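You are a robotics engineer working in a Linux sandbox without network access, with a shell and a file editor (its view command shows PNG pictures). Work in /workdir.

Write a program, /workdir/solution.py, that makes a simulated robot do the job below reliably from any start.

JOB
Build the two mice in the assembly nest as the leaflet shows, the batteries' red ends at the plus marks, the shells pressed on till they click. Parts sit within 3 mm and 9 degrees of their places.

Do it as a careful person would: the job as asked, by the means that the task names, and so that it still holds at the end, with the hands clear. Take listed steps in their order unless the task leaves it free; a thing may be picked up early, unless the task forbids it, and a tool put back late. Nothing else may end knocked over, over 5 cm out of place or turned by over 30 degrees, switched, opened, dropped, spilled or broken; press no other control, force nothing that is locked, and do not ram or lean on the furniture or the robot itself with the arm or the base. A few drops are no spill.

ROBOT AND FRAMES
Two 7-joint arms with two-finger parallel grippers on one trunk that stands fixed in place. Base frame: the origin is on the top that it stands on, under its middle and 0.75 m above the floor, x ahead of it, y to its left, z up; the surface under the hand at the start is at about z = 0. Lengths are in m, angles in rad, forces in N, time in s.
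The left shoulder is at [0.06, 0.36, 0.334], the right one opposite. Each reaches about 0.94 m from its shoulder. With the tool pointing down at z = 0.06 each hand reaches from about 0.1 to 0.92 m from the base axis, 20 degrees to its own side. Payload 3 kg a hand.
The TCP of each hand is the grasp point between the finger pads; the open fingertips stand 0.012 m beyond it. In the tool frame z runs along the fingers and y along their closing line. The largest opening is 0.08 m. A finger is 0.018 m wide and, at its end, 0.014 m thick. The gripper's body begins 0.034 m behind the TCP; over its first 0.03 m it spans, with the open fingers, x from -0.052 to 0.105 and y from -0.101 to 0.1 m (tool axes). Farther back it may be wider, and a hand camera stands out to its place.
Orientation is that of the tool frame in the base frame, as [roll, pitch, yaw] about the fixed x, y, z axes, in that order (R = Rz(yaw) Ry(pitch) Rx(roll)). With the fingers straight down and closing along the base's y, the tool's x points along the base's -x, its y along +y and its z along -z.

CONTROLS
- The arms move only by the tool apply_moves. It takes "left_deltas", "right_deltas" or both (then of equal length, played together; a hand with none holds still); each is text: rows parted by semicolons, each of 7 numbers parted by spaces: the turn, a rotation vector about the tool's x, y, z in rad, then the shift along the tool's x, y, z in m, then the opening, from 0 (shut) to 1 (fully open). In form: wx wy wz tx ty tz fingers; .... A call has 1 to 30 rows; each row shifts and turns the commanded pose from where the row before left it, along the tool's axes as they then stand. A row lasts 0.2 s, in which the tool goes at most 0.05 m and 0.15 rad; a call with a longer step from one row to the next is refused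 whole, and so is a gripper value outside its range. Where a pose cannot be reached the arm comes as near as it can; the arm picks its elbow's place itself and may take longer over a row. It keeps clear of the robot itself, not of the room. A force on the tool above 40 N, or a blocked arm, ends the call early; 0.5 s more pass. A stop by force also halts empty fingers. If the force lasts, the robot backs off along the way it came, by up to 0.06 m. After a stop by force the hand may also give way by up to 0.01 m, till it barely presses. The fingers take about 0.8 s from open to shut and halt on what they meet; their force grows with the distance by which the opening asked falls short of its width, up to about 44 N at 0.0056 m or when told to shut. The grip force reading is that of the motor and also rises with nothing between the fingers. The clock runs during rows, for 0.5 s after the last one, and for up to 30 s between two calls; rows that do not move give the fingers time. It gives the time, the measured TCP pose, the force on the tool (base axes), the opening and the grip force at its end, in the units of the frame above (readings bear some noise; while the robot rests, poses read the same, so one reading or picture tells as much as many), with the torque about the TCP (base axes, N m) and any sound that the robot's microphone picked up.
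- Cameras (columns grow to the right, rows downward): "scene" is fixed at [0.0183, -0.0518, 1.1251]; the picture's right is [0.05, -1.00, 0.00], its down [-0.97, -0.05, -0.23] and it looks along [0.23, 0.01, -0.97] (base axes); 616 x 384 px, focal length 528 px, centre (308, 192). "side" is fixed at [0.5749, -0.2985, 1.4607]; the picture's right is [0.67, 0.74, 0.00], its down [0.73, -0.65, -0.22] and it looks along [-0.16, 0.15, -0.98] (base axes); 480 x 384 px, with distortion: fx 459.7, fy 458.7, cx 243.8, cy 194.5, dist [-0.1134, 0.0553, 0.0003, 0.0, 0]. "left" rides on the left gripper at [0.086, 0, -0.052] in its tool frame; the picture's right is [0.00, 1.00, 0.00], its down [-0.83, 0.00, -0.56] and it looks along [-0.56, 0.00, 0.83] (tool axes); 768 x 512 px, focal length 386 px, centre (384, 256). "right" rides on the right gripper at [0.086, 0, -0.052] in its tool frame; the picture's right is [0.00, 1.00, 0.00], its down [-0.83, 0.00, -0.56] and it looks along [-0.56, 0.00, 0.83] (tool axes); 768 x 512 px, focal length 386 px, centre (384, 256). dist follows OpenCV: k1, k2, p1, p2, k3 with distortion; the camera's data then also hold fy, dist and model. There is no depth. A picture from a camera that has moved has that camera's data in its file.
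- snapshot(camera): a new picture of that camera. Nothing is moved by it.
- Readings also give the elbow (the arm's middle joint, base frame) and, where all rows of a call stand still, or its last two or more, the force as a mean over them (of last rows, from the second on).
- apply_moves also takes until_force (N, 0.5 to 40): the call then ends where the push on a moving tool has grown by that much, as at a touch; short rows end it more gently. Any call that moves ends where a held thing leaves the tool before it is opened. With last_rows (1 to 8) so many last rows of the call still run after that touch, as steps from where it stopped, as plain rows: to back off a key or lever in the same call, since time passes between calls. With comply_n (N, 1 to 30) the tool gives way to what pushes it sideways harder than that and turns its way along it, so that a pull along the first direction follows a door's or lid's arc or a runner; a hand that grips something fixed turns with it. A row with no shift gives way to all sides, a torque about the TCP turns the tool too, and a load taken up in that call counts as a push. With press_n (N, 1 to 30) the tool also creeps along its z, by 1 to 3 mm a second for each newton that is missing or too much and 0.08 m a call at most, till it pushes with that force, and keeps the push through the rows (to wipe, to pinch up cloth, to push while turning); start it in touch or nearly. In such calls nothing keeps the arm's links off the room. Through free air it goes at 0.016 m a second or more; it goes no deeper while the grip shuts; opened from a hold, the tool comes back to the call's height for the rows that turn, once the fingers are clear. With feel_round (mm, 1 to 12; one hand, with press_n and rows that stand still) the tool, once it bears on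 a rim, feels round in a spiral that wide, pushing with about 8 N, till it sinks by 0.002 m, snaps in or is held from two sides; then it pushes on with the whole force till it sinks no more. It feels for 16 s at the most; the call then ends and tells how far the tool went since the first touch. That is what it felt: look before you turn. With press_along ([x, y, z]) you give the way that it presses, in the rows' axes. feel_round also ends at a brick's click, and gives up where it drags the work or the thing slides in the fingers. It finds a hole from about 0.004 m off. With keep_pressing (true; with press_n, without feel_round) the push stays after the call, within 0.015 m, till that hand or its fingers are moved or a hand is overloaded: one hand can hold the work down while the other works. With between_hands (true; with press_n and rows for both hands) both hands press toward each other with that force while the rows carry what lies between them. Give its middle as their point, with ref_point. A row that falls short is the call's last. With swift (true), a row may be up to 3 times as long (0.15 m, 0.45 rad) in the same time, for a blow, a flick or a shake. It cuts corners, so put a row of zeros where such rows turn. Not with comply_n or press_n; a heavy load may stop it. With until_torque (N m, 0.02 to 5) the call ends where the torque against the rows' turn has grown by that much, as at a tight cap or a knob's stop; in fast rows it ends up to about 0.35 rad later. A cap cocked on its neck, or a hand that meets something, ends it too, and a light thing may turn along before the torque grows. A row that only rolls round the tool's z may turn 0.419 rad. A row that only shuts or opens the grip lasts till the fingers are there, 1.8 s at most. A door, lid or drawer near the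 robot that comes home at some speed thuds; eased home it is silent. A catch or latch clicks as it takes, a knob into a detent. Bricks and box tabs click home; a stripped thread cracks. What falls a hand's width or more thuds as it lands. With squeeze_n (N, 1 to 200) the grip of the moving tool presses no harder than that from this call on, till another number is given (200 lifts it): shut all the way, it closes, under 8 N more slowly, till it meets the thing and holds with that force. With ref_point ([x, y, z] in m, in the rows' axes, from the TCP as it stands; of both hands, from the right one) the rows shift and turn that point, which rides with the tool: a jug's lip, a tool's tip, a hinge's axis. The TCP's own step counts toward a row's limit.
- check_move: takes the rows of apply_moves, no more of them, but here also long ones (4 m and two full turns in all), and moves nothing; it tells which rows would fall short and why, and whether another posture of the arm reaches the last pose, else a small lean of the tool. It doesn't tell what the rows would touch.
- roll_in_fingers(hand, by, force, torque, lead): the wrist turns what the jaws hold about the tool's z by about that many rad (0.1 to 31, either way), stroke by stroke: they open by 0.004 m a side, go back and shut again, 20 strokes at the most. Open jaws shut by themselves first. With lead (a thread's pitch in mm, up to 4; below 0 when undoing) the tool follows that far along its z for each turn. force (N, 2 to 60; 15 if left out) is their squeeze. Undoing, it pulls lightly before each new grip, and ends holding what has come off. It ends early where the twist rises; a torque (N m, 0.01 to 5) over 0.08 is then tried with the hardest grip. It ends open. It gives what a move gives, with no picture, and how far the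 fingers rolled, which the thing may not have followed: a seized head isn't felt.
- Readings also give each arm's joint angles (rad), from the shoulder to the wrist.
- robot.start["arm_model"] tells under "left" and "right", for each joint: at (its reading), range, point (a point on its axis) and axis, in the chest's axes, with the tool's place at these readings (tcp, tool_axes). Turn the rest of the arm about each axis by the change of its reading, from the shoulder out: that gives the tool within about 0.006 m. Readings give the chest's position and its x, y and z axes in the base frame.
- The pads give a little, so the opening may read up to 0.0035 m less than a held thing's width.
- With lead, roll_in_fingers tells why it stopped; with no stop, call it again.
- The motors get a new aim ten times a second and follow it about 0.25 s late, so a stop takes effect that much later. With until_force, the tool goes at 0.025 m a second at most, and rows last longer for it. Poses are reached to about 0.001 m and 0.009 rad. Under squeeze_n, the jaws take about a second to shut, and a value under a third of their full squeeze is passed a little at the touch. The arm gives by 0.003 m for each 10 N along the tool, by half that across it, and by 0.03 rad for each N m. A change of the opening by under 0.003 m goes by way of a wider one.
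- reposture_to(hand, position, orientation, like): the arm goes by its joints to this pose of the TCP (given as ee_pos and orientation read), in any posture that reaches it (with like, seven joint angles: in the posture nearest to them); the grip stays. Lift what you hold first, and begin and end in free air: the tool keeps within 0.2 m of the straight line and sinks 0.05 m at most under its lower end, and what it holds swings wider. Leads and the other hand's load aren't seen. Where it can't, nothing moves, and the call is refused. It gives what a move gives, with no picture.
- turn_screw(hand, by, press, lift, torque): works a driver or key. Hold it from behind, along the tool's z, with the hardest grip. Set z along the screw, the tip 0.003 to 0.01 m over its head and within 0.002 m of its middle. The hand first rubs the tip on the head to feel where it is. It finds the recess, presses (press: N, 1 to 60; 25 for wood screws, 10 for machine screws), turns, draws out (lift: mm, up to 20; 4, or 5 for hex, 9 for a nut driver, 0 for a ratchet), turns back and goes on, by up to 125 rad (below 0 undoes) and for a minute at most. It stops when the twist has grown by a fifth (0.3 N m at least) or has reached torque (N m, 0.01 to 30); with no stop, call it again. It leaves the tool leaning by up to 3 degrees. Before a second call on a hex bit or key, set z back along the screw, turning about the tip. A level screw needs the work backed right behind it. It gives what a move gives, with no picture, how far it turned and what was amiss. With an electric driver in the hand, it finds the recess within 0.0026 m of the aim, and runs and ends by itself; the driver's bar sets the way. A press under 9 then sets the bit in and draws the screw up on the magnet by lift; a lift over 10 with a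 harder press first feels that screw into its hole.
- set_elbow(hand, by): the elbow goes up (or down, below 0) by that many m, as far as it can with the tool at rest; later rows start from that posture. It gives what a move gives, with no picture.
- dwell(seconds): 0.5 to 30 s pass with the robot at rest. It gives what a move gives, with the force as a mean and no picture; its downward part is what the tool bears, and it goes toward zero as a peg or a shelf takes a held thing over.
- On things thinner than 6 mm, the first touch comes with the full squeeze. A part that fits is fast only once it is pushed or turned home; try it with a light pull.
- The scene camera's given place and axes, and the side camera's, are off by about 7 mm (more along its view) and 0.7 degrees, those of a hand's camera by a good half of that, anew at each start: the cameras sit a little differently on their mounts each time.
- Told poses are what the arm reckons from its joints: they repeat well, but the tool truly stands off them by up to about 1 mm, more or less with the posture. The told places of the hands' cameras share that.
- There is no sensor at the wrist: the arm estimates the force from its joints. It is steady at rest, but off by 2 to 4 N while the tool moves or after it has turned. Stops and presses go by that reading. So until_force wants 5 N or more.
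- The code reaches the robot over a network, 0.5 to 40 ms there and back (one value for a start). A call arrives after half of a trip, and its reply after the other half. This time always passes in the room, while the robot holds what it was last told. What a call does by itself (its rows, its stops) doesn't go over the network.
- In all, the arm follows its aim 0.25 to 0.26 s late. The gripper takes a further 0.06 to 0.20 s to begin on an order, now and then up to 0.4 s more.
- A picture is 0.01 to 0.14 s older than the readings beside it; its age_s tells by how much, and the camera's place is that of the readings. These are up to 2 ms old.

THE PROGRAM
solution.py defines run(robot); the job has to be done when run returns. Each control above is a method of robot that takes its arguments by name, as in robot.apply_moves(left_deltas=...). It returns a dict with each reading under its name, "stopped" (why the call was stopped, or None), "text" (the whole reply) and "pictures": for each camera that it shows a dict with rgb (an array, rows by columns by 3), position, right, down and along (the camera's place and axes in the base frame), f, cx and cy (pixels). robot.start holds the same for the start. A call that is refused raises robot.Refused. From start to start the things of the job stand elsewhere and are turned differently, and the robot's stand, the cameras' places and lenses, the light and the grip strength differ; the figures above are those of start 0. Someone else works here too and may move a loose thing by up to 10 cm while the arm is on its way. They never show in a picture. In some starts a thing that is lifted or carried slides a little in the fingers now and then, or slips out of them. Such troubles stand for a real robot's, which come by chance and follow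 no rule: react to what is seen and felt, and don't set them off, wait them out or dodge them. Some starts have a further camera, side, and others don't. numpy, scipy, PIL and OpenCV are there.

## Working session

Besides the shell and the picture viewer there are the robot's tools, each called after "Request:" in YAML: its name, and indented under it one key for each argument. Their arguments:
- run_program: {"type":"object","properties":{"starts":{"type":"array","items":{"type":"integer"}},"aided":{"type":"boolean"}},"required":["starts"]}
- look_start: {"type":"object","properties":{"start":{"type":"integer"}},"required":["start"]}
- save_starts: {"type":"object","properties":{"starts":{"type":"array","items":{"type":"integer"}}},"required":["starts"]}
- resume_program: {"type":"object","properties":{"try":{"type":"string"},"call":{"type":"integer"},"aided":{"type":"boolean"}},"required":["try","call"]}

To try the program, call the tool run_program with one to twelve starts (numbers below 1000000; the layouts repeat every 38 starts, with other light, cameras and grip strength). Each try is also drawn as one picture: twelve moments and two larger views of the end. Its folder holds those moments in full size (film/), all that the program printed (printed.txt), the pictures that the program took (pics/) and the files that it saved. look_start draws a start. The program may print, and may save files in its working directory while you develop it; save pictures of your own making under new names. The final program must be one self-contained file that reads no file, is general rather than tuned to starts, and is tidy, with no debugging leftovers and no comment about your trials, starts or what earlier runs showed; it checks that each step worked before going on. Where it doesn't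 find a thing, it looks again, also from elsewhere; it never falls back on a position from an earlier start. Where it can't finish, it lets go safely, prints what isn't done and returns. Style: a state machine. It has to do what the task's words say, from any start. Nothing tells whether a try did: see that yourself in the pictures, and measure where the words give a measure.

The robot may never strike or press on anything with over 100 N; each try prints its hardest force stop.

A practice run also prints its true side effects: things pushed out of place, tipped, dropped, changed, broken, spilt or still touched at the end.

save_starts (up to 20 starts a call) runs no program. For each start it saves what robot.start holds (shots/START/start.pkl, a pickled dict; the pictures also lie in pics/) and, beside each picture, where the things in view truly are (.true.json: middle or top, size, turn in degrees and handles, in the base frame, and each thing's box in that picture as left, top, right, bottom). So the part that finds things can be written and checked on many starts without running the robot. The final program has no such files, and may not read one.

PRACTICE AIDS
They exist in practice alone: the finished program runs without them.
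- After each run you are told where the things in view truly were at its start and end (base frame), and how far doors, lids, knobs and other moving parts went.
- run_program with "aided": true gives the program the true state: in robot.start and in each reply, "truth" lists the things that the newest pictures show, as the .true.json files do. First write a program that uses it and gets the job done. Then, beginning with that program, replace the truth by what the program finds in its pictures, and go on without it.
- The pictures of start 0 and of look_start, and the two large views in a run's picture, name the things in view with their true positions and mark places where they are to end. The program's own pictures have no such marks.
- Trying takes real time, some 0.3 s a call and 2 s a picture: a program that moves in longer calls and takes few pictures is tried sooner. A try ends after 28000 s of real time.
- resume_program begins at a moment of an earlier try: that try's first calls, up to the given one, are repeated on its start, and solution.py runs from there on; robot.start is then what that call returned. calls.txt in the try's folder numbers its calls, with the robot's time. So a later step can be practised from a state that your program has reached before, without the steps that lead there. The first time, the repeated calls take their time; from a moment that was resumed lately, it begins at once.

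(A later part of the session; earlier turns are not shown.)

```bash
cd /workdir; cat dev/trace_run.py dev/build.py; cat solution.py
```

```text
"""logging wrapper: trace.txt, rec.pkl (calls+replies), fits.pkl (what was fitted in which picture)"""
import built as S, dbg, pickle, time, os, sys, numpy as np, traceback, builtins, cv2
dbg.bind(S); d6=dbg.d6
np.set_printoptions(suppress=True,linewidth=200,precision=1)
class Rec:
    def __init__(s,robot,log): s.r=robot; s.start=robot.start; s.Refused=robot.Refused; s.calls=[]; s.log=log; s.pics=0; s.truth=None; s.wait=0
    def __getattr__(s,k):
        f=getattr(s.r,k)
        def g(**kw):
            t=time.time()
            try: r=f(**kw)
            except s.Refused as e: s.calls.append((k,kw,str(e))); s.log('   REFUSED',k,kw,e); raise
            s.wait+=time.time()-t; q=dict(r)
            if k=='snapshot':
                s.pics+=1; s.truth=r.get('truth'); q['pictures']={c:{**p,'rgb':cv2.imencode('.png',p['rgb'])[1]} for c,p in r['pictures'].items()}
            s.calls.append((k,kw,q))
            if r.get('stopped') and 'force on the tool changed' not in r['stopped'] or r.get('heard'): s.log('   call',len(s.calls),k,r.get('stopped'),r.get('heard'))
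            return r
        return g
def run(robot,out='.',quiet=True):
    f=open(out+'/trace.txt','w'); T0=time.time(); fits=[]; cur=['']; setbacks=[]
    def log(*a): builtins.print(*a,file=f,flush=True)
    def pr(*a):
        log('>>',*a)
        if not str(a[0]).startswith('The white mouse has') and not str(a[0]).startswith('The blue mouse has'): setbacks.append('[%d] %s'%(len(rec.calls),str(a[0])[:110]))
    S.print=pr; rec=Rec(robot,log); job=S.Job(rec); J=S.Job
    def tr(t):
        c=[u for u in rec.truth or [] if u['name']==dbg.TN.get(t.kind.name) and 'centre' in u]
        if not c: return ''
        u=min(c,key=lambda u:np.linalg.norm(u['centre']-t.centre)); return 'truth-est %s tilt %s/%.0f'%((u['centre']-t.centre)*1e3,u['tilt'],np.degrees(S.lean(t.pose)))
    def keep(tag,t,view,others=()): fits.append((rec.pics,cur[0]+' '+tag,t.kind.name,t.mesh if t in job.bench.mice.values() else None,t.pose.copy(),view.pose,job.arm.pose,job.arm.width,[(o.kind.name,o.pose.copy()) for o in others]))
    def refit(thing,view,slack,reaches,also=()):
        p=thing.pose; J.refit(job,thing,view,slack,reaches,also); log('   refit',thing.kind.name,d6(p,thing.pose),'%.2f'%thing.score,'pic',rec.pics,tr(thing)); keep('refit',thing,view,also)
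    def measure(view):
        g=job.arm.grip; r=J.measure_grip(job,view); s=S.step_of(job.arm.grip@S.inverse(g)); c=job.part.mesh.centre
        log('   grip',(S.apply(job.arm.grip,c)-S.apply(g,c))*1e3,np.degrees(s[3:]),'moved %.1f score %.2f w %.1f'%(r*1e3,job.part.score,job.arm.width*1e3),'pic',rec.pics,tr(job.part)); keep('held',job.part,view); return r
    def refresh(view,point,reach,stale=()):
        r=J.refresh(job,view,point,reach,stale); log('   found','; '.join('%s %.2f'%(t.kind.name,t.score) for t in r),'pic',rec.pics)
        for t in r: keep('found',t,view)
        return r
    job.refit,job.measure_grip,job.refresh=refit,measure,refresh
    def wrap(name):
        def g():
            cur[0]=name; log(name.upper(),'call',len(rec.calls),'t %.0f'%(time.time()-T0),job.part.kind.name if job.part and name not in('choose','search') else '')
            try: return getattr(J,name)(job)
            finally:
                if name=='plan' and job.pick: log('   pick',job.pick.arm.name,'grip %d cost %.1f total %.1f gap %.0f'%(job.part.kind.grips.index(job.pick.grip),job.pick.grip.cost,job.pick.cost,job.pick.gap*1e3),job.part.centre*1e3,job.colours,job.pick.joints,tr(job.part))
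                if name=='inspect' and job.put: log('   put',job.put.colour,'cost %.1f'%job.put.cost,job.put.pose[:3,3]*1e3,job.put.joints)
                if name=='lower': log('   lowered',d6(job.goal(),job.arm.pose),'F',job.arm.force,job.rig.sounds)
                if name=='survey': log('   things','; '.join('%s %.2f'%(t.kind.name,t.score) for t in job.bench.things))
        return g
    for st in S.State:
        if st.name!='DONE': setattr(job,st.name.lower(),wrap(st.name.lower()))
    try: job.run()
    except Exception: log(traceback.format_exc()); setbacks.append(traceback.format_exc()[-500:])
    finally:
        if out=='.': pickle.dump((robot.start,rec.calls),open('rec.pkl','wb'))
        pickle.dump(fits,open(out+'/fits.pkl','wb'))
        builtins.print('\n'.join(setbacks[:9]+setbacks[9:][-2:]),'| real %.0fs wait %.0fs'%(time.time()-T0,rec.wait))
"""python build.py [dev] : writes /workdir/solution.py (plain), or the logging wrapper round dev/built.py"""
import glob,sys
HEAD='''"""Builds two mice in the assembly nest, as the leaflet shows.

Both hand cameras find the parts by fitting drawn models to their pictures. A state machine (Job) then takes the
leaflet's steps in order: it looks at a part, grips it, measures it in the fingers, lines it up, lowers it by feel
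and checks that it sits. Parts that lie in the way or awkwardly are first set down on a free spot.
"""
'''
src=HEAD+'\n\n\n'.join(open(f).read().strip('\n') for f in sorted(glob.glob('/workdir/dev/src/*.py')))+'\n'
open('/workdir/dev/built.py','w').write(src)
open('/workdir/solution.py','w').write("import sys; sys.path.insert(0,'/workdir/dev')\nfrom trace_run import run\n" if sys.argv[1:] else src)
import sys; sys.path.insert(0,'/workdir/dev')
from trace_run import run
```

```bash
cd /workdir; cat dev/src/a_geometry.py dev/src/b_models.py
```

```text
import functools
import itertools
from collections import Counter
from dataclasses import dataclass, replace
from enum import Enum, auto

import cv2
import numpy as np
from scipy import ndimage
from scipy.spatial import ConvexHull
from scipy.spatial.transform import Rotation

MM = 1e-3
DEG = np.pi / 180
UP = np.array([0.0, 0.0, 1.0])


# ---------------------------------------------------------------- poses (4 x 4 matrices)

def shift(x=0.0, y=0.0, z=0.0):
    pose = np.eye(4)
    pose[:3, 3] = x, y, z
    return pose


def turn(axis, degrees):
    pose = np.eye(4)
    pose[:3, :3] = Rotation.from_euler(axis, degrees, degrees=True).as_matrix()
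    return pose


def pose_of(step):
    """The pose for a shift and a rotation vector (six numbers)."""
    pose = shift(*step[:3])
    pose[:3, :3] = Rotation.from_rotvec(step[3:]).as_matrix()
    return pose


def step_of(pose):
    return np.r_[pose[:3, 3], Rotation.from_matrix(pose[:3, :3]).as_rotvec()]


def inverse(pose):
    return np.linalg.inv(pose)


def apply(pose, points):
    """Points of any shape moved by one pose, or a list of points moved by each of many poses."""
    if pose.ndim == 2:
        return (points.reshape(-1, 3) @ pose[:3, :3].T + pose[:3, 3]).reshape(points.shape)
    return points @ np.swapaxes(pose[..., :3, :3], -1, -2) + pose[..., None, :3, 3]


def about(point, motion):
    return shift(*point) @ motion @ shift(*-point)


def gap(a, b):
    """Distance and angle between two poses."""
    step = step_of(inverse(a) @ b)
    return np.linalg.norm(step[:3]), np.linalg.norm(step[3:])


def heading(pose):
    return np.arctan2(pose[1, 0], pose[0, 0]) / DEG


def lean(pose):
    return np.arccos(np.clip(pose[2, 2], -1, 1))


def dot(a, b):
    return (a * b).sum(-1)


def unit(vectors):
    return vectors / (np.linalg.norm(vectors, axis=-1, keepdims=True) + 1e-12)


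# ---------------------------------------------------------------- meshes (drawn in mm)

PAINTS = {  # colours in proportion to the table's
    "table": (1.0, 1.0, 1.0), "white": (1.55, 1.56, 1.72), "blue": (0.58, 0.92, 1.62),
    "green": (0.32, 0.66, 0.45), "red": (1.6, 0.5, 0.44), "lens": (0.68, 0.3, 0.3),
    "black": (0.42, 0.44, 0.49), "hole": (0.3, 0.31, 0.35), "cream": (1.6, 1.6, 1.55),
    "gold": (1.2, 1.05, 0.72), "steel": (1.35, 1.35, 1.38), "plate": (1.2, 1.25, 1.34),
    "slate": (0.58, 0.62, 0.72), "tyre": (1.15, 1.17, 1.27), "cell": (0.41, 0.68, 1.44),
    "rubber": (0.7, 0.72, 0.78), "finger": (2.2, 2.3, 2.5), "paper": (1.6, 1.63, 1.7),
}
PAINT_NAMES = list(PAINTS)
PAINT_COLOURS = np.array(list(PAINTS.values()))


def loft(rings, paint, closed=True):
    """A skin over rings of equal length, which run anticlockwise about the way the skin grows.

    Closed rings get two caps. A list of paints names one for each band; the caps take the outer two.
    """
    rings = np.array(rings, float)
    count, size = rings.shape[:2]
    paints = [paint] * (count - 1) if isinstance(paint, str) else paint
    faces, colours = [], []
    for band in range(count - 1):
        for i in range(size if closed else size - 1):
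            a, b = band * size + i, band * size + (i + 1) % size
            faces += [(a, b, b + size), (a, b + size, a + size)]
            colours += [paints[band]] * 2
    if closed:
        last = (count - 1) * size
        for i in range(1, size - 1):
            faces += [(0, i + 1, i), (last, last + i, last + i + 1)]
            colours += [paints[0], paints[-1]]
    return [(rings.reshape(-1, 3), np.array(faces), colours)]


def level(outline, z):
    return np.c_[outline, np.full(len(outline), z)]


def oblong(x, y, length, width):
    return np.array([(-1, -1), (1, -1), (1, 1), (-1, 1)]) * (length / 2, width / 2) + (x, y)


def circle(x, y, radius, sides=16):
    angles = np.arange(sides) * 2 * np.pi / sides
    return np.c_[x + radius * np.cos(angles), y + radius * np.sin(angles)]


def prism(outline, bottom, top, paint):
    return loft([level(outline, bottom), level(outline, top)], paint)


def box(x, y, length, width, bottom, top, paint):
    return prism(oblong(x, y, length, width), bottom, top, paint)


def lathe(x, y, profile, paint, sides=16):
    """A body of revolution about an upright axis, from (radius, height) pairs."""
    return loft([level(circle(x, y, radius, sides), z) for radius, z in profile], paint)


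def moved(solids, pose):
    return [(apply(pose, points), faces, paints) for points, faces, paints in solids]


class Mesh:
    """Painted triangles (in m) and the edges between them."""

    def __init__(self, solids):
        self.drawing = solids
        starts = np.cumsum([0] + [len(points) for points, _, _ in solids])
        self.points = np.vstack([points for points, _, _ in solids]) * MM
        self.faces = np.vstack([faces + start for (_, faces, _), start in zip(solids, starts)])
        self.paint = np.array([PAINT_NAMES.index(name) for _, _, paints in solids for name in paints])
        a, b, c = self.points[self.faces.T]
        self.normals = unit(np.cross(b - a, c - a) * 1e6)
        sides = np.sort(self.faces[:, [0, 1, 1, 2, 2, 0]].reshape(-1, 2), axis=1)
        self.edges, first, which = np.unique(sides, axis=0, return_index=True, return_inverse=True)
        second = first.copy()
        second[which.ravel()] = np.arange(len(sides))
        self.flanks = one, other = np.array([first, second]) // 3
        bend = (self.normals[one] * self.normals[other]).sum(1)
        self.crease = (one == other) | (self.paint[one] != self.paint[other]) | (bend < 0.8)
        self.low, self.high = self.points.min(0), self.points.max(0)
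        self.centre = (self.low + self.high) / 2
        self.radius = np.linalg.norm(self.high - self.low) / 2
        self.solids = np.split(self.points, starts[1:-1])

    def hulls(self):
        """The planes that bound each solid."""
        return [np.unique(ConvexHull(points).equations.round(6), axis=0) for points in self.solids]

    def joined(self, other, pose):
        return Mesh(self.drawing + moved(other.drawing, shift(*pose[:3, 3] / MM) @ shift(*-pose[:3, 3]) @ pose))


@dataclass(eq=False)
class Thing:
    mesh: Mesh
    pose: np.ndarray
    kind: object = None
    score: float = 0.0      # how well the pictures last showed it

    @property
    def centre(self):
        return apply(self.pose, self.mesh.centre)

    @property
    def points(self):
        return apply(self.pose, self.mesh.points)
# ---------------------------------------------------------------- the things of the job
# Each is drawn standing on z = 0 (round ones about their middle), with x toward the mouse's wheel end.

LENGTH, BREADTH, TAPER = 53.15, 28.65, 0.041    # the half sizes of a mouse's outline, and how it narrows


def mouse_outline(inset):
    angles = (np.arange(48) + 0.5) * np.pi / 24
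    ring = np.c_[np.cos(angles), np.sin(angles)]
    ring /= (np.abs(ring) ** 3).sum(1, keepdims=True) ** (1 / 3)
    return ring * (LENGTH - inset, BREADTH - inset) * np.c_[np.ones(48), 1 - TAPER * ring[:, 0]]


def fork(x, y, bottom, notch, paint):
    solids = box(x, y, 10, 3.4, bottom, notch, paint)
    for side in (-1, 1):
        solids += loft([level(oblong(x + side * (10 - wide) / 2, y, wide, 3.4), notch + up)
                        for wide, up in ((3.25, 0), (3.25, 2), (1.5, 4))], paint)
    return solids


def base_mesh(paint):
    solids = loft([level(mouse_outline(inset), z) for inset, z in ((1.4, 0), (0, 5.7), (0.1, 6), (3, 6), (3, 8))], paint)
    solids += loft([level(oblong(-35, 0, *size), z) for size, z in (
        ((10.9, 18.4), 8), ((10.9, 18.4), 15), ((5.15, 12.65), 15), ((5.15, 12.65), 8.1))], [paint, paint, "hole"])
    solids += box(31.4, 0, 2.9, 23.8, 8, 10.3, paint) + lathe(8, 0, [(4, 8), (4, 9.15)], "lens")
    solids += box(-14, 9.05, 2.1, 4.8, 8, 8.1, "hole")
    for side in (-1, 1):
        solids += lathe(6, side * 11.5, [(3.5, 8), (3.5, 10.5), (1.6, 10.5), (1.6, 13.9), (0.6, 16)], paint, 10)
        solids += box(-16, side * 23.85, 6, 0.6, 8, 16.2, paint)
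        for end in (-1, 1):
            solids += loft([level(oblong(-16 + end * (7.1 + cut), side * 16.5, 2.9 - 2 * cut, 3), z)
                            for cut, z in ((0, 8), (0, 12.4), (0.85, 14.4))], paint)
    return Mesh(solids)


def board_mesh():
    solids = box(0, 0, 40.8, 35.7, 0, 1.4, "green") + box(-12, 0, 10.8, 9.9, 1.4, 4.2, "black")
    for side in (-1, 1):
        solids += box(12.9, side * 14.45, 12.5, 5.6, 1.4, 7.6, "black")
        solids += box(15.2, side * 14.45, 1.6, 2.9, 7.6, 8.8, "cream")
        solids += fork(7.95, side * 5.6, 1.4, 13, "cream")
        for pad in range(3):
            solids += box(-5.75 + 4 * pad, side * 12.6, 1.65, 3.3, 1.4, 2.2, "gold")
    return Mesh(solids)


def wheel_mesh():
    solids = lathe(0, 0, [(9, -3.4), (10.7, -2.3), (10.7, 2.3), (9, 3.4)], "tyre", 24)
    for ends in ((-8.55, -3.4), (3.4, 8.55)):
        solids += lathe(0, 0, [(1.6, z) for z in ends], "cream", 10)
    return Mesh(moved(solids, turn("x", 90)))


def battery_mesh():
    """Its red end points along -y."""
    profile = [(4.4, -21.5), (4.95, -20.9), (4.95, 9.4), (4.95, 20.6), (4.4, 21.2), (1.8, 21.2), (1.8, 22.2)]
    return Mesh(moved(lathe(0, 0, profile, ["plate", "cell", "red", "plate", "plate", "plate"], 20), turn("x", 90)))


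def receiver_mesh():
    def ring(inset, z):
        x, y = 3.76 - inset, 7.8 - inset
        half = np.array([(x, 0.7 - y), (x, y - 0.7), (x - 0.7, y), (0.7 - x, y)])
        return level(np.vstack([half, -half]), z)
    cap = loft([ring(0.5, 11.4), ring(0, 12), ring(0, 17.6), ring(0.5, 18.2)], "black")
    return Mesh(cap + box(0, 0, 4.4, 11.9, 0, 11.4, "steel"))


def shell_mesh(paint, end):
    """The button shell (end 1) or the battery cover (end -1), drawn about the middle of the whole mouse."""
    def height(x, y):
        u = x / LENGTH
        out = (abs(u) ** 3 + np.abs(y / BREADTH / (1 - TAPER * u)) ** 3) ** (1 / 3)
        return 7 + (23.4 - 2.35 * u - 4.9 * u * u) * np.maximum(1 - out ** 2.29, 0) ** 0.369

    def section(x, scale=1.0):
        half = np.array([1, 1, 0.993, 0.972, 0.935, 0.88, 0.8, 0.69, 0.55, 0.38, 0.2])
        y = end * np.r_[half, 0, -half[::-1]] * BREADTH * (1 - TAPER * x / LENGTH) * (1 - abs(x / LENGTH) ** 3) ** (1 / 3)
        z = np.r_[0, 7, height(x, y[2:-2]), 7, 0]
        return np.c_[np.full(len(y), x), y * scale, z * scale]

    cut = 1.7 if end > 0 else 0.5
    places = cut + (end * LENGTH - cut) * np.array([0, .15, .3, .43, .55, .66, .75, .83, .89, .935, .968, .988, .998, .99999])
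    rings = [section(x, 0.95) for x in places[8::-2]] + [section(x) for x in places]
    solids = loft(rings, ["hole"] * 4 + [paint] * 14, closed=False)
    if end > 0:
        slot = [(x, np.array([y, 0, -y])) for x, y in zip((16.1, 18.2, 25, 31.5, 38.3, 40.4), (0.75, *[4.47] * 4, 0.75))]
        solids += loft([np.c_[np.full(3, x), y, height(x, y) + 0.15] for x, y in slot], "hole", closed=False)
    return Mesh(solids)


def nest_mesh():
    solids = loft([level(oblong(0, 0, 159.8 - cut, 229.6 - cut), z) for cut, z in ((0, 0), (0, 7), (2, 8))], "plate")
    for y in (-55, 55):
        solids += box(0, y, 91.8, 31.7, 8, 19.6, "black")
        for x, out in itertools.product((45.8, -45.6), (-1, 1)):
            solids += lathe(x, y + out * (25 if x > 0 else 26.5), [(3.9, 8), (3.9, 24.6), (1.8, 27.8)], "cream", 10)
    return Mesh(solids)


def holder_mesh():
    return Mesh(box(0, 0, 80, 170, 0, 11.8, "slate") + fork(0, 5.3, 11.8, 24.1, "hole") + fork(0, -5.3, 11.8, 24.1, "hole"))


def leaflet_mesh():
    """A card that leans away from the robot, on a prop."""
    top = level(oblong(38, 0, 1, 420), 265)
    return Mesh(loft([level(oblong(-96, 0, 1, 420), 0), top], "paper")
                + loft([level(oblong(1, 0, 191, 420), 0), top + (1.5, 0, 0)], "table"))


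def plinth_mesh():
    def outline(side, rear):
        return np.vstack([np.roll(circle(0, 0, 72), 2, axis=0)[:5], [(5, side), (-rear, 0.7 * side), (-rear, -0.7 * side), (5, -side)]])
    return Mesh(prism(outline(98, 155), 0, 18, "white") + prism(outline(74, 135), 0, 100, "white")
                + lathe(0, 0, [(70, 100), (60, 150), (60, 330)], "white", 12))


def post_mesh():
    return Mesh(lathe(0, 0, [(56, 0), (56, 75)], "black", 12) + box(-25, 0, 200, 62, 70, 108, "black")
                + lathe(0, 0, [(26, 100), (26, 400)], "black", 8) + lathe(0, 0, [(26, 400), (26, 1200)], "black", 8))


PAD_EDGE = np.array([(-8.65, -5.35), (-8.55, 8.5), (-7.75, 10.6), (-5, 12), (5, 12), (7.75, 10.6), (8.55, 8.5), (8.65, -5.35)])


@functools.lru_cache(maxsize=64)
def fingers_mesh(opening):
    """Both fingers in the tool's frame, for an opening in mm."""
    finger = loft([np.c_[PAD_EDGE[:, 0], np.full(8, y), PAD_EDGE[:, 1]] for y in (-0.1, 9.45, 14.35)], ["rubber", "finger"])
    finger += loft([level(oblong(0, y, wide, 7.7), z)
                    for y, wide, z in ((21.05, 21.1, -45), (21.05, 21.1, -22.35), (12, 17.2, -5.35))], "finger")
    finger = moved(finger, shift(y=opening / 2))
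    return Mesh(finger + moved(finger, turn("z", 180)))
```

```bash
cd /workdir; cat dev/src/c_vision.py dev/src/d_arm.py
```

```text
# ---------------------------------------------------------------- pictures and model fitting

TONES = np.array([(0.3, 0.59, 0.11), (-0.36, -0.7, 1.06), (0.9, -0.76, -0.14)], np.float32)  # brightness, two hues
SHADOW = 0.78   # the table's brightness close to a thing
FAINT = 0.16    # the least step in tone that makes an edge


def tone(rgb):
    """Brightness and hue, each in units of its usual scatter."""
    tones = rgb @ TONES.T
    light, hue = tones[..., :1], tones[..., 1:]
    hue = hue / (np.hypot(hue[..., :1], hue[..., 1:]) + 0.5 * (light + 0.2))
    return np.concatenate([np.log(light + 0.1) / 0.3, hue / 0.17], axis=-1)


class View:
    """A white-balanced picture, the pose of its camera, and the fingers that stand in it."""

    def __init__(self, rgb, lens, pose, fingers):
        self.rgb, self.pose, self.fingers = rgb, pose, fingers
        self.focal, self.middle = lens[0], np.array(lens[1:]) - 0.5
        self._evidence = {}

    def evidence(self, paint):
        """For each pixel, the chance that it shows this paint rather than a clearly different one."""
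        if paint not in self._evidence:
            tones = tone(PAINT_COLOURS)
            rivals = [0] + [k for k in map(PAINT_NAMES.index, ("black", "white", "blue")) if np.linalg.norm(tones[k] - tones[paint]) > 1.3]
            self._evidence[paint] = self._nearness(paint) / (sum(map(self._nearness, [paint] + rivals)) + 0.03)
        return self._evidence[paint]

    def _tones(self):
        return cv2.split(tone(self.rgb))

    def _nearness(self, paint):
        spread = 1 + sum((plane - float(value)) ** 2 for plane, value in zip(self._tones, tone(PAINT_COLOURS[paint]))) / 4
        return 1 / (spread * spread * spread)

    def covered(self, scene):
        """The pixels that these meshes cover, and the picture's border."""
        mask = np.pad(np.zeros(np.array(self.rgb.shape[:2]) - 2, np.uint8), 1, constant_values=1)
        for mesh, pose in scene:
            for points in mesh.solids:
                local = apply(inverse(self.pose) @ pose, points)
                if local[:, 2].max() > 0.02:
                    local[:, 2] = np.maximum(local[:, 2], 0.02)
                    cv2.fillConvexPoly(mask, cv2.convexHull(self.pixels(local).round().astype(np.int32)), 1)
        return cv2.dilate(mask, np.ones((3, 3))) > 0

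    def pixels(self, local):
        return self.middle + self.focal * local[..., :2] / np.maximum(local[..., 2:], 1e-3)

    def project(self, points):
        return self.pixels(apply(inverse(self.pose), points))

    def inside(self, pixels, border=3):
        limit = np.array(self.rgb.shape[1::-1]) - 1 - border
        return ((pixels > border) & (pixels < limit)).all(-1)

    def rays(self, pixels):
        return np.c_[(pixels - self.middle) / self.focal, np.ones(len(pixels))]

    def on_level(self, pixels, z):
        """Where the rays through these pixels meet the level z."""
        rays = self.rays(pixels) @ self.pose[:3, :3].T
        return self.pose[:3, 3] + rays * (z - self.pose[2, 3]) / np.minimum(rays[:, 2:], -1e-3)

    def cast(self, pixels, scene):
        """Depth, shaded colour, paint and scene index of what each pixel should show (index -1: the table)."""
        count = len(pixels)
        depth, owner = np.full(count, np.inf), np.full(count, -1)
        colour, paint = np.full((count, 3), SHADOW), np.zeros(count, int)
        u, v = pixels.astype(np.float32).T
        rays = self.rays(pixels)
        for index, (mesh, pose) in enumerate(scene):
            relative = inverse(self.pose) @ pose
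            local = apply(relative, mesh.points)
            normals = mesh.normals @ relative[:3, :3].T
            offset = (normals * local[mesh.faces[:, 0]]).sum(1)
            corners = self.pixels(local)[mesh.faces]
            low, high = corners.min(1).astype(np.float32), corners.max(1).astype(np.float32)
            faces = np.flatnonzero((offset < 0) & (local[mesh.faces, 2].min(1) > 0.01)
                                   & (high > pixels.min(0, initial=1e9)).all(1) & (low < pixels.max(0, initial=-1e9)).all(1))
            if not len(faces):
                continue
            low, high = low[faces], high[faces]
            near = np.flatnonzero(((pixels > low.min(0)) & (pixels < high.max(0))).all(1))
            nu, nv = u[near, None], v[near, None]
            ray, face = np.nonzero((nu >= low[:, 0]) & (nu <= high[:, 0]) & (nv >= low[:, 1]) & (nv <= high[:, 1]))
            ray, face = near[ray], faces[face]
            spokes = corners[face] - pixels[ray, None]
            ahead = np.roll(spokes, -1, axis=1)
            hit = (spokes[..., 0] * ahead[..., 1] <= spokes[..., 1] * ahead[..., 0]).all(1)
            ray, face = ray[hit], face[hit]
            z = offset[face] / np.minimum((normals[face] * rays[ray]).sum(1), -1e-9)
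            order = np.argsort(-z)
            order = order[z[order] < depth[ray[order]]]
            ray, face = ray[order], face[order]
            depth[ray], owner[ray], paint[ray] = z[order], index, mesh.paint[face]
            upward = mesh.normals[face] @ pose[2, :3]
            colour[ray] = PAINT_COLOURS[mesh.paint[face]] * (0.66 + 0.34 * upward)[:, None]
        return depth, colour, paint, owner


def sample(image, pixels):
    """Bilinear samples at an array of pixels of any shape."""
    flat = pixels.reshape(-1, 2).astype(np.float32)
    grid = np.pad(flat, ((0, 512 - len(flat) % 512), (0, 0))).reshape(-1, 512, 2)
    values = cv2.remap(image, grid, None, cv2.INTER_LINEAR, borderMode=cv2.BORDER_REPLICATE)
    return values.reshape(-1, *image.shape[2:])[:len(flat)].reshape(pixels.shape[:-1] + image.shape[2:])


def contrast(a, b):
    """The step in brightness and hue from colour a to colour b, in proportion to their brightness."""
    return (b - a) @ TONES.T / ((a + b) @ TONES[:1].T / 2 + 0.2)


class Edges:
    """Points on a mesh's visible edges, and how well the picture shows each edge at offsets across it."""

    def __init__(self, view, mesh, pose, others, reach):
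        relative = inverse(view.pose) @ pose
        local = apply(relative, mesh.points)
        facing = dot(mesh.normals @ relative[:3, :3].T, local[mesh.faces[:, 0]]) < 0
        one, other = facing[mesh.flanks]
        edges = mesh.edges[((one != other) | (mesh.crease & one)) & (local[mesh.edges, 2].min(1) > 0.01)]
        span = np.diff(view.pixels(local)[edges], axis=1)[:, 0]
        length = np.linalg.norm(span, axis=1)
        ends = np.cumsum(length)
        spacing = max(1.5, length.sum() / 900)
        along = np.arange(spacing / 2, length.sum(), spacing)
        which = np.searchsorted(ends, along)
        share = 1 - (ends[which] - along) / length[which]
        spots = (local[edges[which]] * np.c_[1 - share, share][..., None]).sum(1)
        inside = view.inside(view.pixels(spots))
        spots, across = spots[inside], unit(span[which[inside]][:, ::-1] * (1, -1))
        keep, step, doubt = self._expect(view, spots, across, [(mesh, pose)] + others)
        spots, across, step = spots[keep], across[keep], step[keep]
        self.pixels, self.points = view.pixels(spots), apply(view.pose, spots)
        self.worth = np.minimum(np.linalg.norm(step, axis=1), 0.5) * spacing
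        flat = across * view.focal / spots[:, 2:]
        self.slopes = np.c_[flat, -dot(flat, spots[:, :2]) / spots[:, 2]] @ view.pose[:3, :3].T  # pixels across per metre
        self.offsets, self.strength = self._scan(view, across, step, doubt[keep], reach)

    @staticmethod
    def _expect(view, spots, across, scene):
        """Which spots are in sight, the step in tone across each, and how much a reversed step should count."""
        probes = view.pixels(spots) + np.array([0, -0.9, 0.9])[:, None, None] * across
        depth, colour, paint, owner = (values.reshape(3, len(spots), *values.shape[1:])
                                       for values in view.cast(probes.reshape(-1, 2), scene))
        step, doubt = contrast(colour[1], colour[2]), np.where(paint[1] == paint[2], 0.6, 0.15)
        faint = np.linalg.norm(step, axis=1) < FAINT
        step[faint], doubt[faint] = (FAINT, 0, 0), 1
        outline = (owner[1] != owner[2]) | (np.abs(np.minimum(depth[1], 9) - np.minimum(depth[2], 9)) > 3 * MM)
        own = ((owner[1:] == 0) & (paint[1:] > 0)).any(0)
        return (depth[0] > spots[:, 2] - 0.4 * MM) & own & (outline | ~faint), step, doubt

    def _scan(self, view, across, step, doubt, reach):
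        """Cameras blur hue more than brightness, so steps in hue are taken over a longer stretch."""
        offsets = np.arange(-reach - 3, reach + 3.1, 0.5)
        lines = self.pixels[:, None] + offsets[:, None] * across[:, None]
        sideways = 0.7 * across[:, None, ::-1] * (1, -1)
        profile = (sample(view.rgb, lines + sideways) + sample(view.rgb, lines - sideways)) / 2 @ TONES.T
        at = {k: profile[:, 5 + k:len(offsets) - 5 + k] for k in range(-5, 6)}
        seen = (at[5] + at[3] - at[-3] - at[-5]) * 0.55
        seen[..., 0] = (at[2] + at[1] - at[-1] - at[-2])[..., 0] * 0.6
        score = dot(seen, unit(step)[:, None])
        trust = np.where(score > 0, 1, doubt[:, None]) * np.abs(score / (np.linalg.norm(seen, axis=-1) + 1e-6)) ** 3
        before, here, after = np.abs([score[:, :-2], score[:, 1:-1], score[:, 2:]])
        peak = (here > before) & (here >= after)
        size = here / (at[0][:, 1:-1, 0] + 0.2) / (0.45 * np.linalg.norm(step, axis=1)[:, None])
        return (offsets[6:-6] + peak * 0.25 * (before - after) / np.minimum(before + after - 2 * here, -1e-9),
                peak * trust[:, 1:-1] * np.minimum(size, 1) ** 2)


def nearest_edges(offsets, strength, moved_by, width):
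    """For edge points moved by so many pixels: the way to the best edge in the picture, and its weight."""
    errors = offsets - moved_by[:, None]
    weights = strength / (1 + (errors / width) ** 2) ** 2
    best = np.arange(len(errors)), weights.argmax(1)
    return errors[best], weights[best]


def best_step(rows, strength, worth, stiffness, drift, reach):
    """The step that lays most edge points on edges, out of many random ones; rows turn a step into pixels."""
    width = max(reach / 5, 0.8)
    shifts = np.arange(-int(4 * width), int(4 * width) + 1)
    soft = ndimage.grey_dilation(np.log(strength + 1e-6), structure=-np.log(1 + (shifts[None] / 2 / width) ** 2), mode="nearest")
    soft = np.pad(np.exp(soft) * worth[:, None] * width / 8, ((0, 0), (1, 1))).astype(np.float32)
    scatter = np.linalg.cholesky(np.linalg.inv(np.diag(stiffness) + rows.T @ rows / len(rows) / (reach / 2.5) ** 2)).T
    random, best = np.random.default_rng(0), np.zeros((1, 6))
    for scale in (1, 0.5, 0.3, 0.15):
        steps = np.vstack([best, random.choice(best, 40 * reach) + scale * random.normal(size=(40 * reach, 6)) @ scatter])
        cells = np.clip((steps @ rows.T + reach) * 2 + 1.5, 0, soft.shape[1] - 1).astype(int)
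        gain = soft[np.arange(len(rows)), cells].sum(1) - (steps + drift) ** 2 @ stiffness / 2
        best = steps[np.argsort(-gain)[:10]]
    return best[0]


def fit(mesh, pose, views, others, slack, reaches=(8, 3, 2), axes=np.eye(3), home=None):
    """Move a mesh until its edges lie on those in the views; gives its pose and the share of its edges that show.

    slack holds the expected errors of home (the given pose by default): three shifts in mm and three turns
    in degrees about the mesh's middle, along the axes. Each round looks so many pixels to either side.
    """
    home = pose if home is None else home
    stiffness = 1 / (np.array(slack) * np.repeat([MM, DEG], 3)) ** 2
    for reach in reaches:
        found = [Edges(view, mesh, pose, others + view.fingers, reach) for view in views]
        points, slopes, worth, offsets, strength = (np.concatenate([getattr(edges, name) for edges in found])
                                                    for name in ("points", "slopes", "worth", "offsets", "strength"))
        if len(points) < 10:
            return pose, 0.0
        centre = apply(pose, mesh.centre)
        rows = np.c_[slopes @ axes, np.cross(points - centre, slopes) @ axes]
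        drift = np.r_[(centre - apply(home, mesh.centre)) @ axes, step_of(pose @ inverse(home))[3:] @ axes]
        step = best_step(rows, strength, worth, stiffness, drift, reach) if reach > 2 else np.zeros(6)
        for width in np.array([2, 1.4, 1, 1]) * max(reach / 5, 0.8):
            errors, weights = nearest_edges(offsets, strength, rows @ step, width)
            weights *= worth / 4 / width
            normal = np.diag(stiffness) + rows.T @ (rows * weights[:, None])
            step = step + np.linalg.solve(normal, rows.T @ (weights * errors) - stiffness * (drift + step))
        pose = about(centre, pose_of((step.reshape(2, 3) @ axes.T).ravel())) @ pose
    return pose, nearest_edges(offsets, strength, rows @ step, 2.0)[1] @ worth / worth.sum()
# ---------------------------------------------------------------- arms

DOWN = np.diag([-1.0, 1.0, -1.0, 1.0])      # the tool pointing down, its camera toward -x
TIP = 12 * MM                               # how far the fingertips stand beyond the TCP
OPEN = 0.08
JOINT_WEIGHTS = np.array([1, 1, 1, 1, 0.7, 0.7, 0.4])
SWIVELS = np.array([0] + [side * angle for angle in (0.1, 0.25, 0.45, 0.7, 0.95, 1.2, 1.5, 1.8, 2.1, 2.4) for side in (-1, 1)])

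HAND_BALLS = np.array(  # x, y, z, radius in the tool's frame
    [(0, y, z, 0.028) for y in (-0.078, -0.04, 0, 0.04, 0.078) for z in (-0.058, -0.088)]
    + [(0.092, 0, -0.058, 0.025), (0.055, 0, -0.082, 0.016), (-0.03, 0, -0.066, 0.026)]
    + [(x, y, -0.125, 0.035) for x, y in ((0, -0.07), (0, 0.07), (0.045, -0.045), (0.045, 0.045))]
    + [(0, 0, z, 0.05) for z in (-0.135, -0.19, -0.245)])


def angle_about(axis, start, end):
    """The turn about an axis that brings one vector toward another."""
    return np.arctan2(np.cross(start, end) @ axis, dot(start, end) - (start @ axis) * (end @ axis))


def two_turns(outer, inner, start, end, branch):
    """The turns about two square axes that bring one vector onto another (NaN if none do)."""
    along_outer, along_inner = (end @ outer)[..., None], (start @ inner)[..., None]
    rest = dot(start, start)[..., None] - along_outer ** 2 - along_inner ** 2
    rest = np.sqrt(np.where(rest > -1e-3, np.abs(rest), np.nan))
    between = along_outer * outer + along_inner * inner + branch * rest * np.cross(outer, inner)
    return angle_about(outer, between, end), angle_about(inner, start, between)


class Arm:
    """One arm's kinematics, its shape as balls, and what was last read of it."""

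    def __init__(self, name, model, chest):
        self.name = name
        self.zero, self.limits = np.array(model["at"]), np.array(model["range"])
        self.anchors = apply(chest, np.array(model["point"]))
        self.axes = unit(np.array(model["axis"]) @ chest[:3, :3].T)
        self.cross = np.cross(np.eye(3), self.axes[:, None])
        tool = shift(*model["tcp"])
        tool[:3, :3] = Rotation.from_matrix(np.transpose(model["tool_axes"])).as_matrix()
        self.tool_at_zero = chest @ tool
        self.shoulder = self.anchors[0]
        self._shape()
        self.pose = self.aim = self.joints = self.width = self.force = None
        self.opening = OPEN
        self.mount = self.tint = None       # the camera's pose on the hand, and its colour cast
        self.sighted = False                # whether the mount has been measured
        self.load = self.grip = None        # the thing held, and its pose in the tool's frame
        joints, strain = self.postures(shift(0.4, self.shoulder[1], 0.6) @ DOWN)
        self.rest = joints[strain.argmin()]  # where it waits while the other arm works

    def _shape(self):
        shoulder, _, upper, elbow, wrist = self.anchors[:5]
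        fore = wrist - self.axes[4] * (self.axes[4] @ (wrist - elbow))
        balls = [(0, shoulder * (1, 1, share), radius) for share, radius in ((0.1, 0.08), (0.35, 0.065), (0.6, 0.07))]
        balls += [(1, shoulder + side * self.axes[1], 0.065) for side in (-0.062, 0, 0.062)]
        balls += [(1, shoulder + share * (upper - shoulder), 0.068) for share in (0.35, 0.6, 0.8)]
        balls += [(3, elbow + side * self.axes[3], 0.065) for side in (-0.05, 0.05)]
        balls += [(3, fore + share * (wrist - fore), 0.064) for share in (0.1, 0.35)]
        balls += [(4, fore + share * (wrist - fore) + side * self.axes[5], radius) for share, side, radius in (
            (0.55, 0.045, 0.052), (0.78, 0.08, 0.045), (1, 0.07, 0.055), (1, 0, 0.056))]
        balls += [(6, apply(self.tool_at_zero, ball[:3]), ball[3]) for ball in HAND_BALLS]
        self.ball_links, self.ball_centres, self.radii = map(np.array, zip(*balls))

    def spin(self, joint, change):
        """The motion that a change of one joint's angle gives to the rest of the arm."""
        change, cross = change[..., None, None], self.cross[joint]
        motion = np.zeros(change.shape[:-2] + (4, 4)) + np.eye(4)
        motion[..., :3, :3] += np.sin(change) * cross + (1 - np.cos(change)) * (cross @ cross)
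        motion[..., :3, 3] = self.anchors[joint] - motion[..., :3, :3] @ self.anchors[joint]
        return motion

    def links(self, joints):
        spins = (self.spin(joint, change) for joint, change in enumerate(np.moveaxis(joints - self.zero, -1, 0)))
        return np.stack(list(itertools.accumulate(spins, np.matmul)), axis=-3)

    def tool(self, joints):
        return self.links(joints)[..., 6, :, :] @ self.tool_at_zero

    def balls(self, joints):
        links = self.links(joints)[..., self.ball_links, :, :]
        return (links[..., :3, :3] @ self.ball_centres[..., None])[..., 0] + links[..., :3, 3]

    def spare(self, joints):
        """How far each joint is from its nearer limit."""
        return np.minimum(joints - self.limits[:, 0], self.limits[:, 1] - joints)

    def postures(self, poses):
        """Joint angles that reach each pose, one set for each swivel and fold of the wrist, and their strain.

        The strain is infinite where the angles don't exist or come too near a limit.
        """
        shoulder, elbow, wrist = self.anchors[[0, 3, 4]]
        whole = (poses @ inverse(self.tool_at_zero))[..., None, :, :]
        toward = (shoulder - whole[..., :3, 3])[..., None, :] @ whole[..., :3, :3] - self.anchors[6]
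        roll = np.tile(SWIVELS, 2) - angle_about(self.axes[6], wrist - self.anchors[6], toward[..., 0, :])
        whole = whole @ self.spin(6, -roll)
        seen = ((shoulder - whole[..., :3, 3])[..., None, :] @ whole[..., :3, :3])[..., 0, :] - wrist
        upper, lower = shoulder - elbow, wrist - elbow
        cosine = (upper @ upper + lower @ lower - dot(seen, seen)) / 2 / np.linalg.norm(upper) / np.linalg.norm(lower)
        folded = angle_about(self.axes[3], lower, upper)
        bend = folded - np.sign(folded) * np.arccos(np.where(np.abs(cosine) < 1, cosine, np.nan))
        unbent = self.spin(3, -bend)
        unbent = unbent[..., :3, :3] @ shoulder + unbent[..., :3, 3] - wrist
        twist, nod = two_turns(*self.axes[4:6], unit(seen), unit(unbent), np.repeat([1, -1], len(SWIVELS))[:, None])
        rest = (whole @ self.spin(5, -nod) @ self.spin(4, -twist) @ self.spin(3, -bend))[..., :3, :3]
        options, middle = [], self.limits.mean(1)
        for branch in (1, -1):
            pan, tilt = two_turns(*self.axes[:2], self.axes[2], rest @ self.axes[2], branch)
            left_over = (self.spin(1, -tilt) @ self.spin(0, -pan))[..., :3, :3] @ rest
            swing = angle_about(self.axes[2], self.axes[3], left_over @ self.axes[3])
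            joints = self.zero + np.stack([pan, tilt, swing, bend, twist, nod, roll], axis=-1)
            options.append((joints - middle + np.pi) % (2 * np.pi) - np.pi + middle)
        joints = np.array(options)
        spare = self.spare(joints)
        strain = (0.25 * np.abs(joints[..., 2]) + 0.6 * np.abs(joints[..., 4]) + 0.5 * np.abs(np.tile(SWIVELS, 2))
                  + 6 * np.maximum(0.2 - spare, 0).sum(-1) + 2 * np.maximum(1.0 - joints[..., 3], 0))
        strain = np.where(spare.min(-1) > 0.06, strain, np.inf)
        return np.where((strain[0] <= strain[1])[..., None], *joints), strain.min(0)
```

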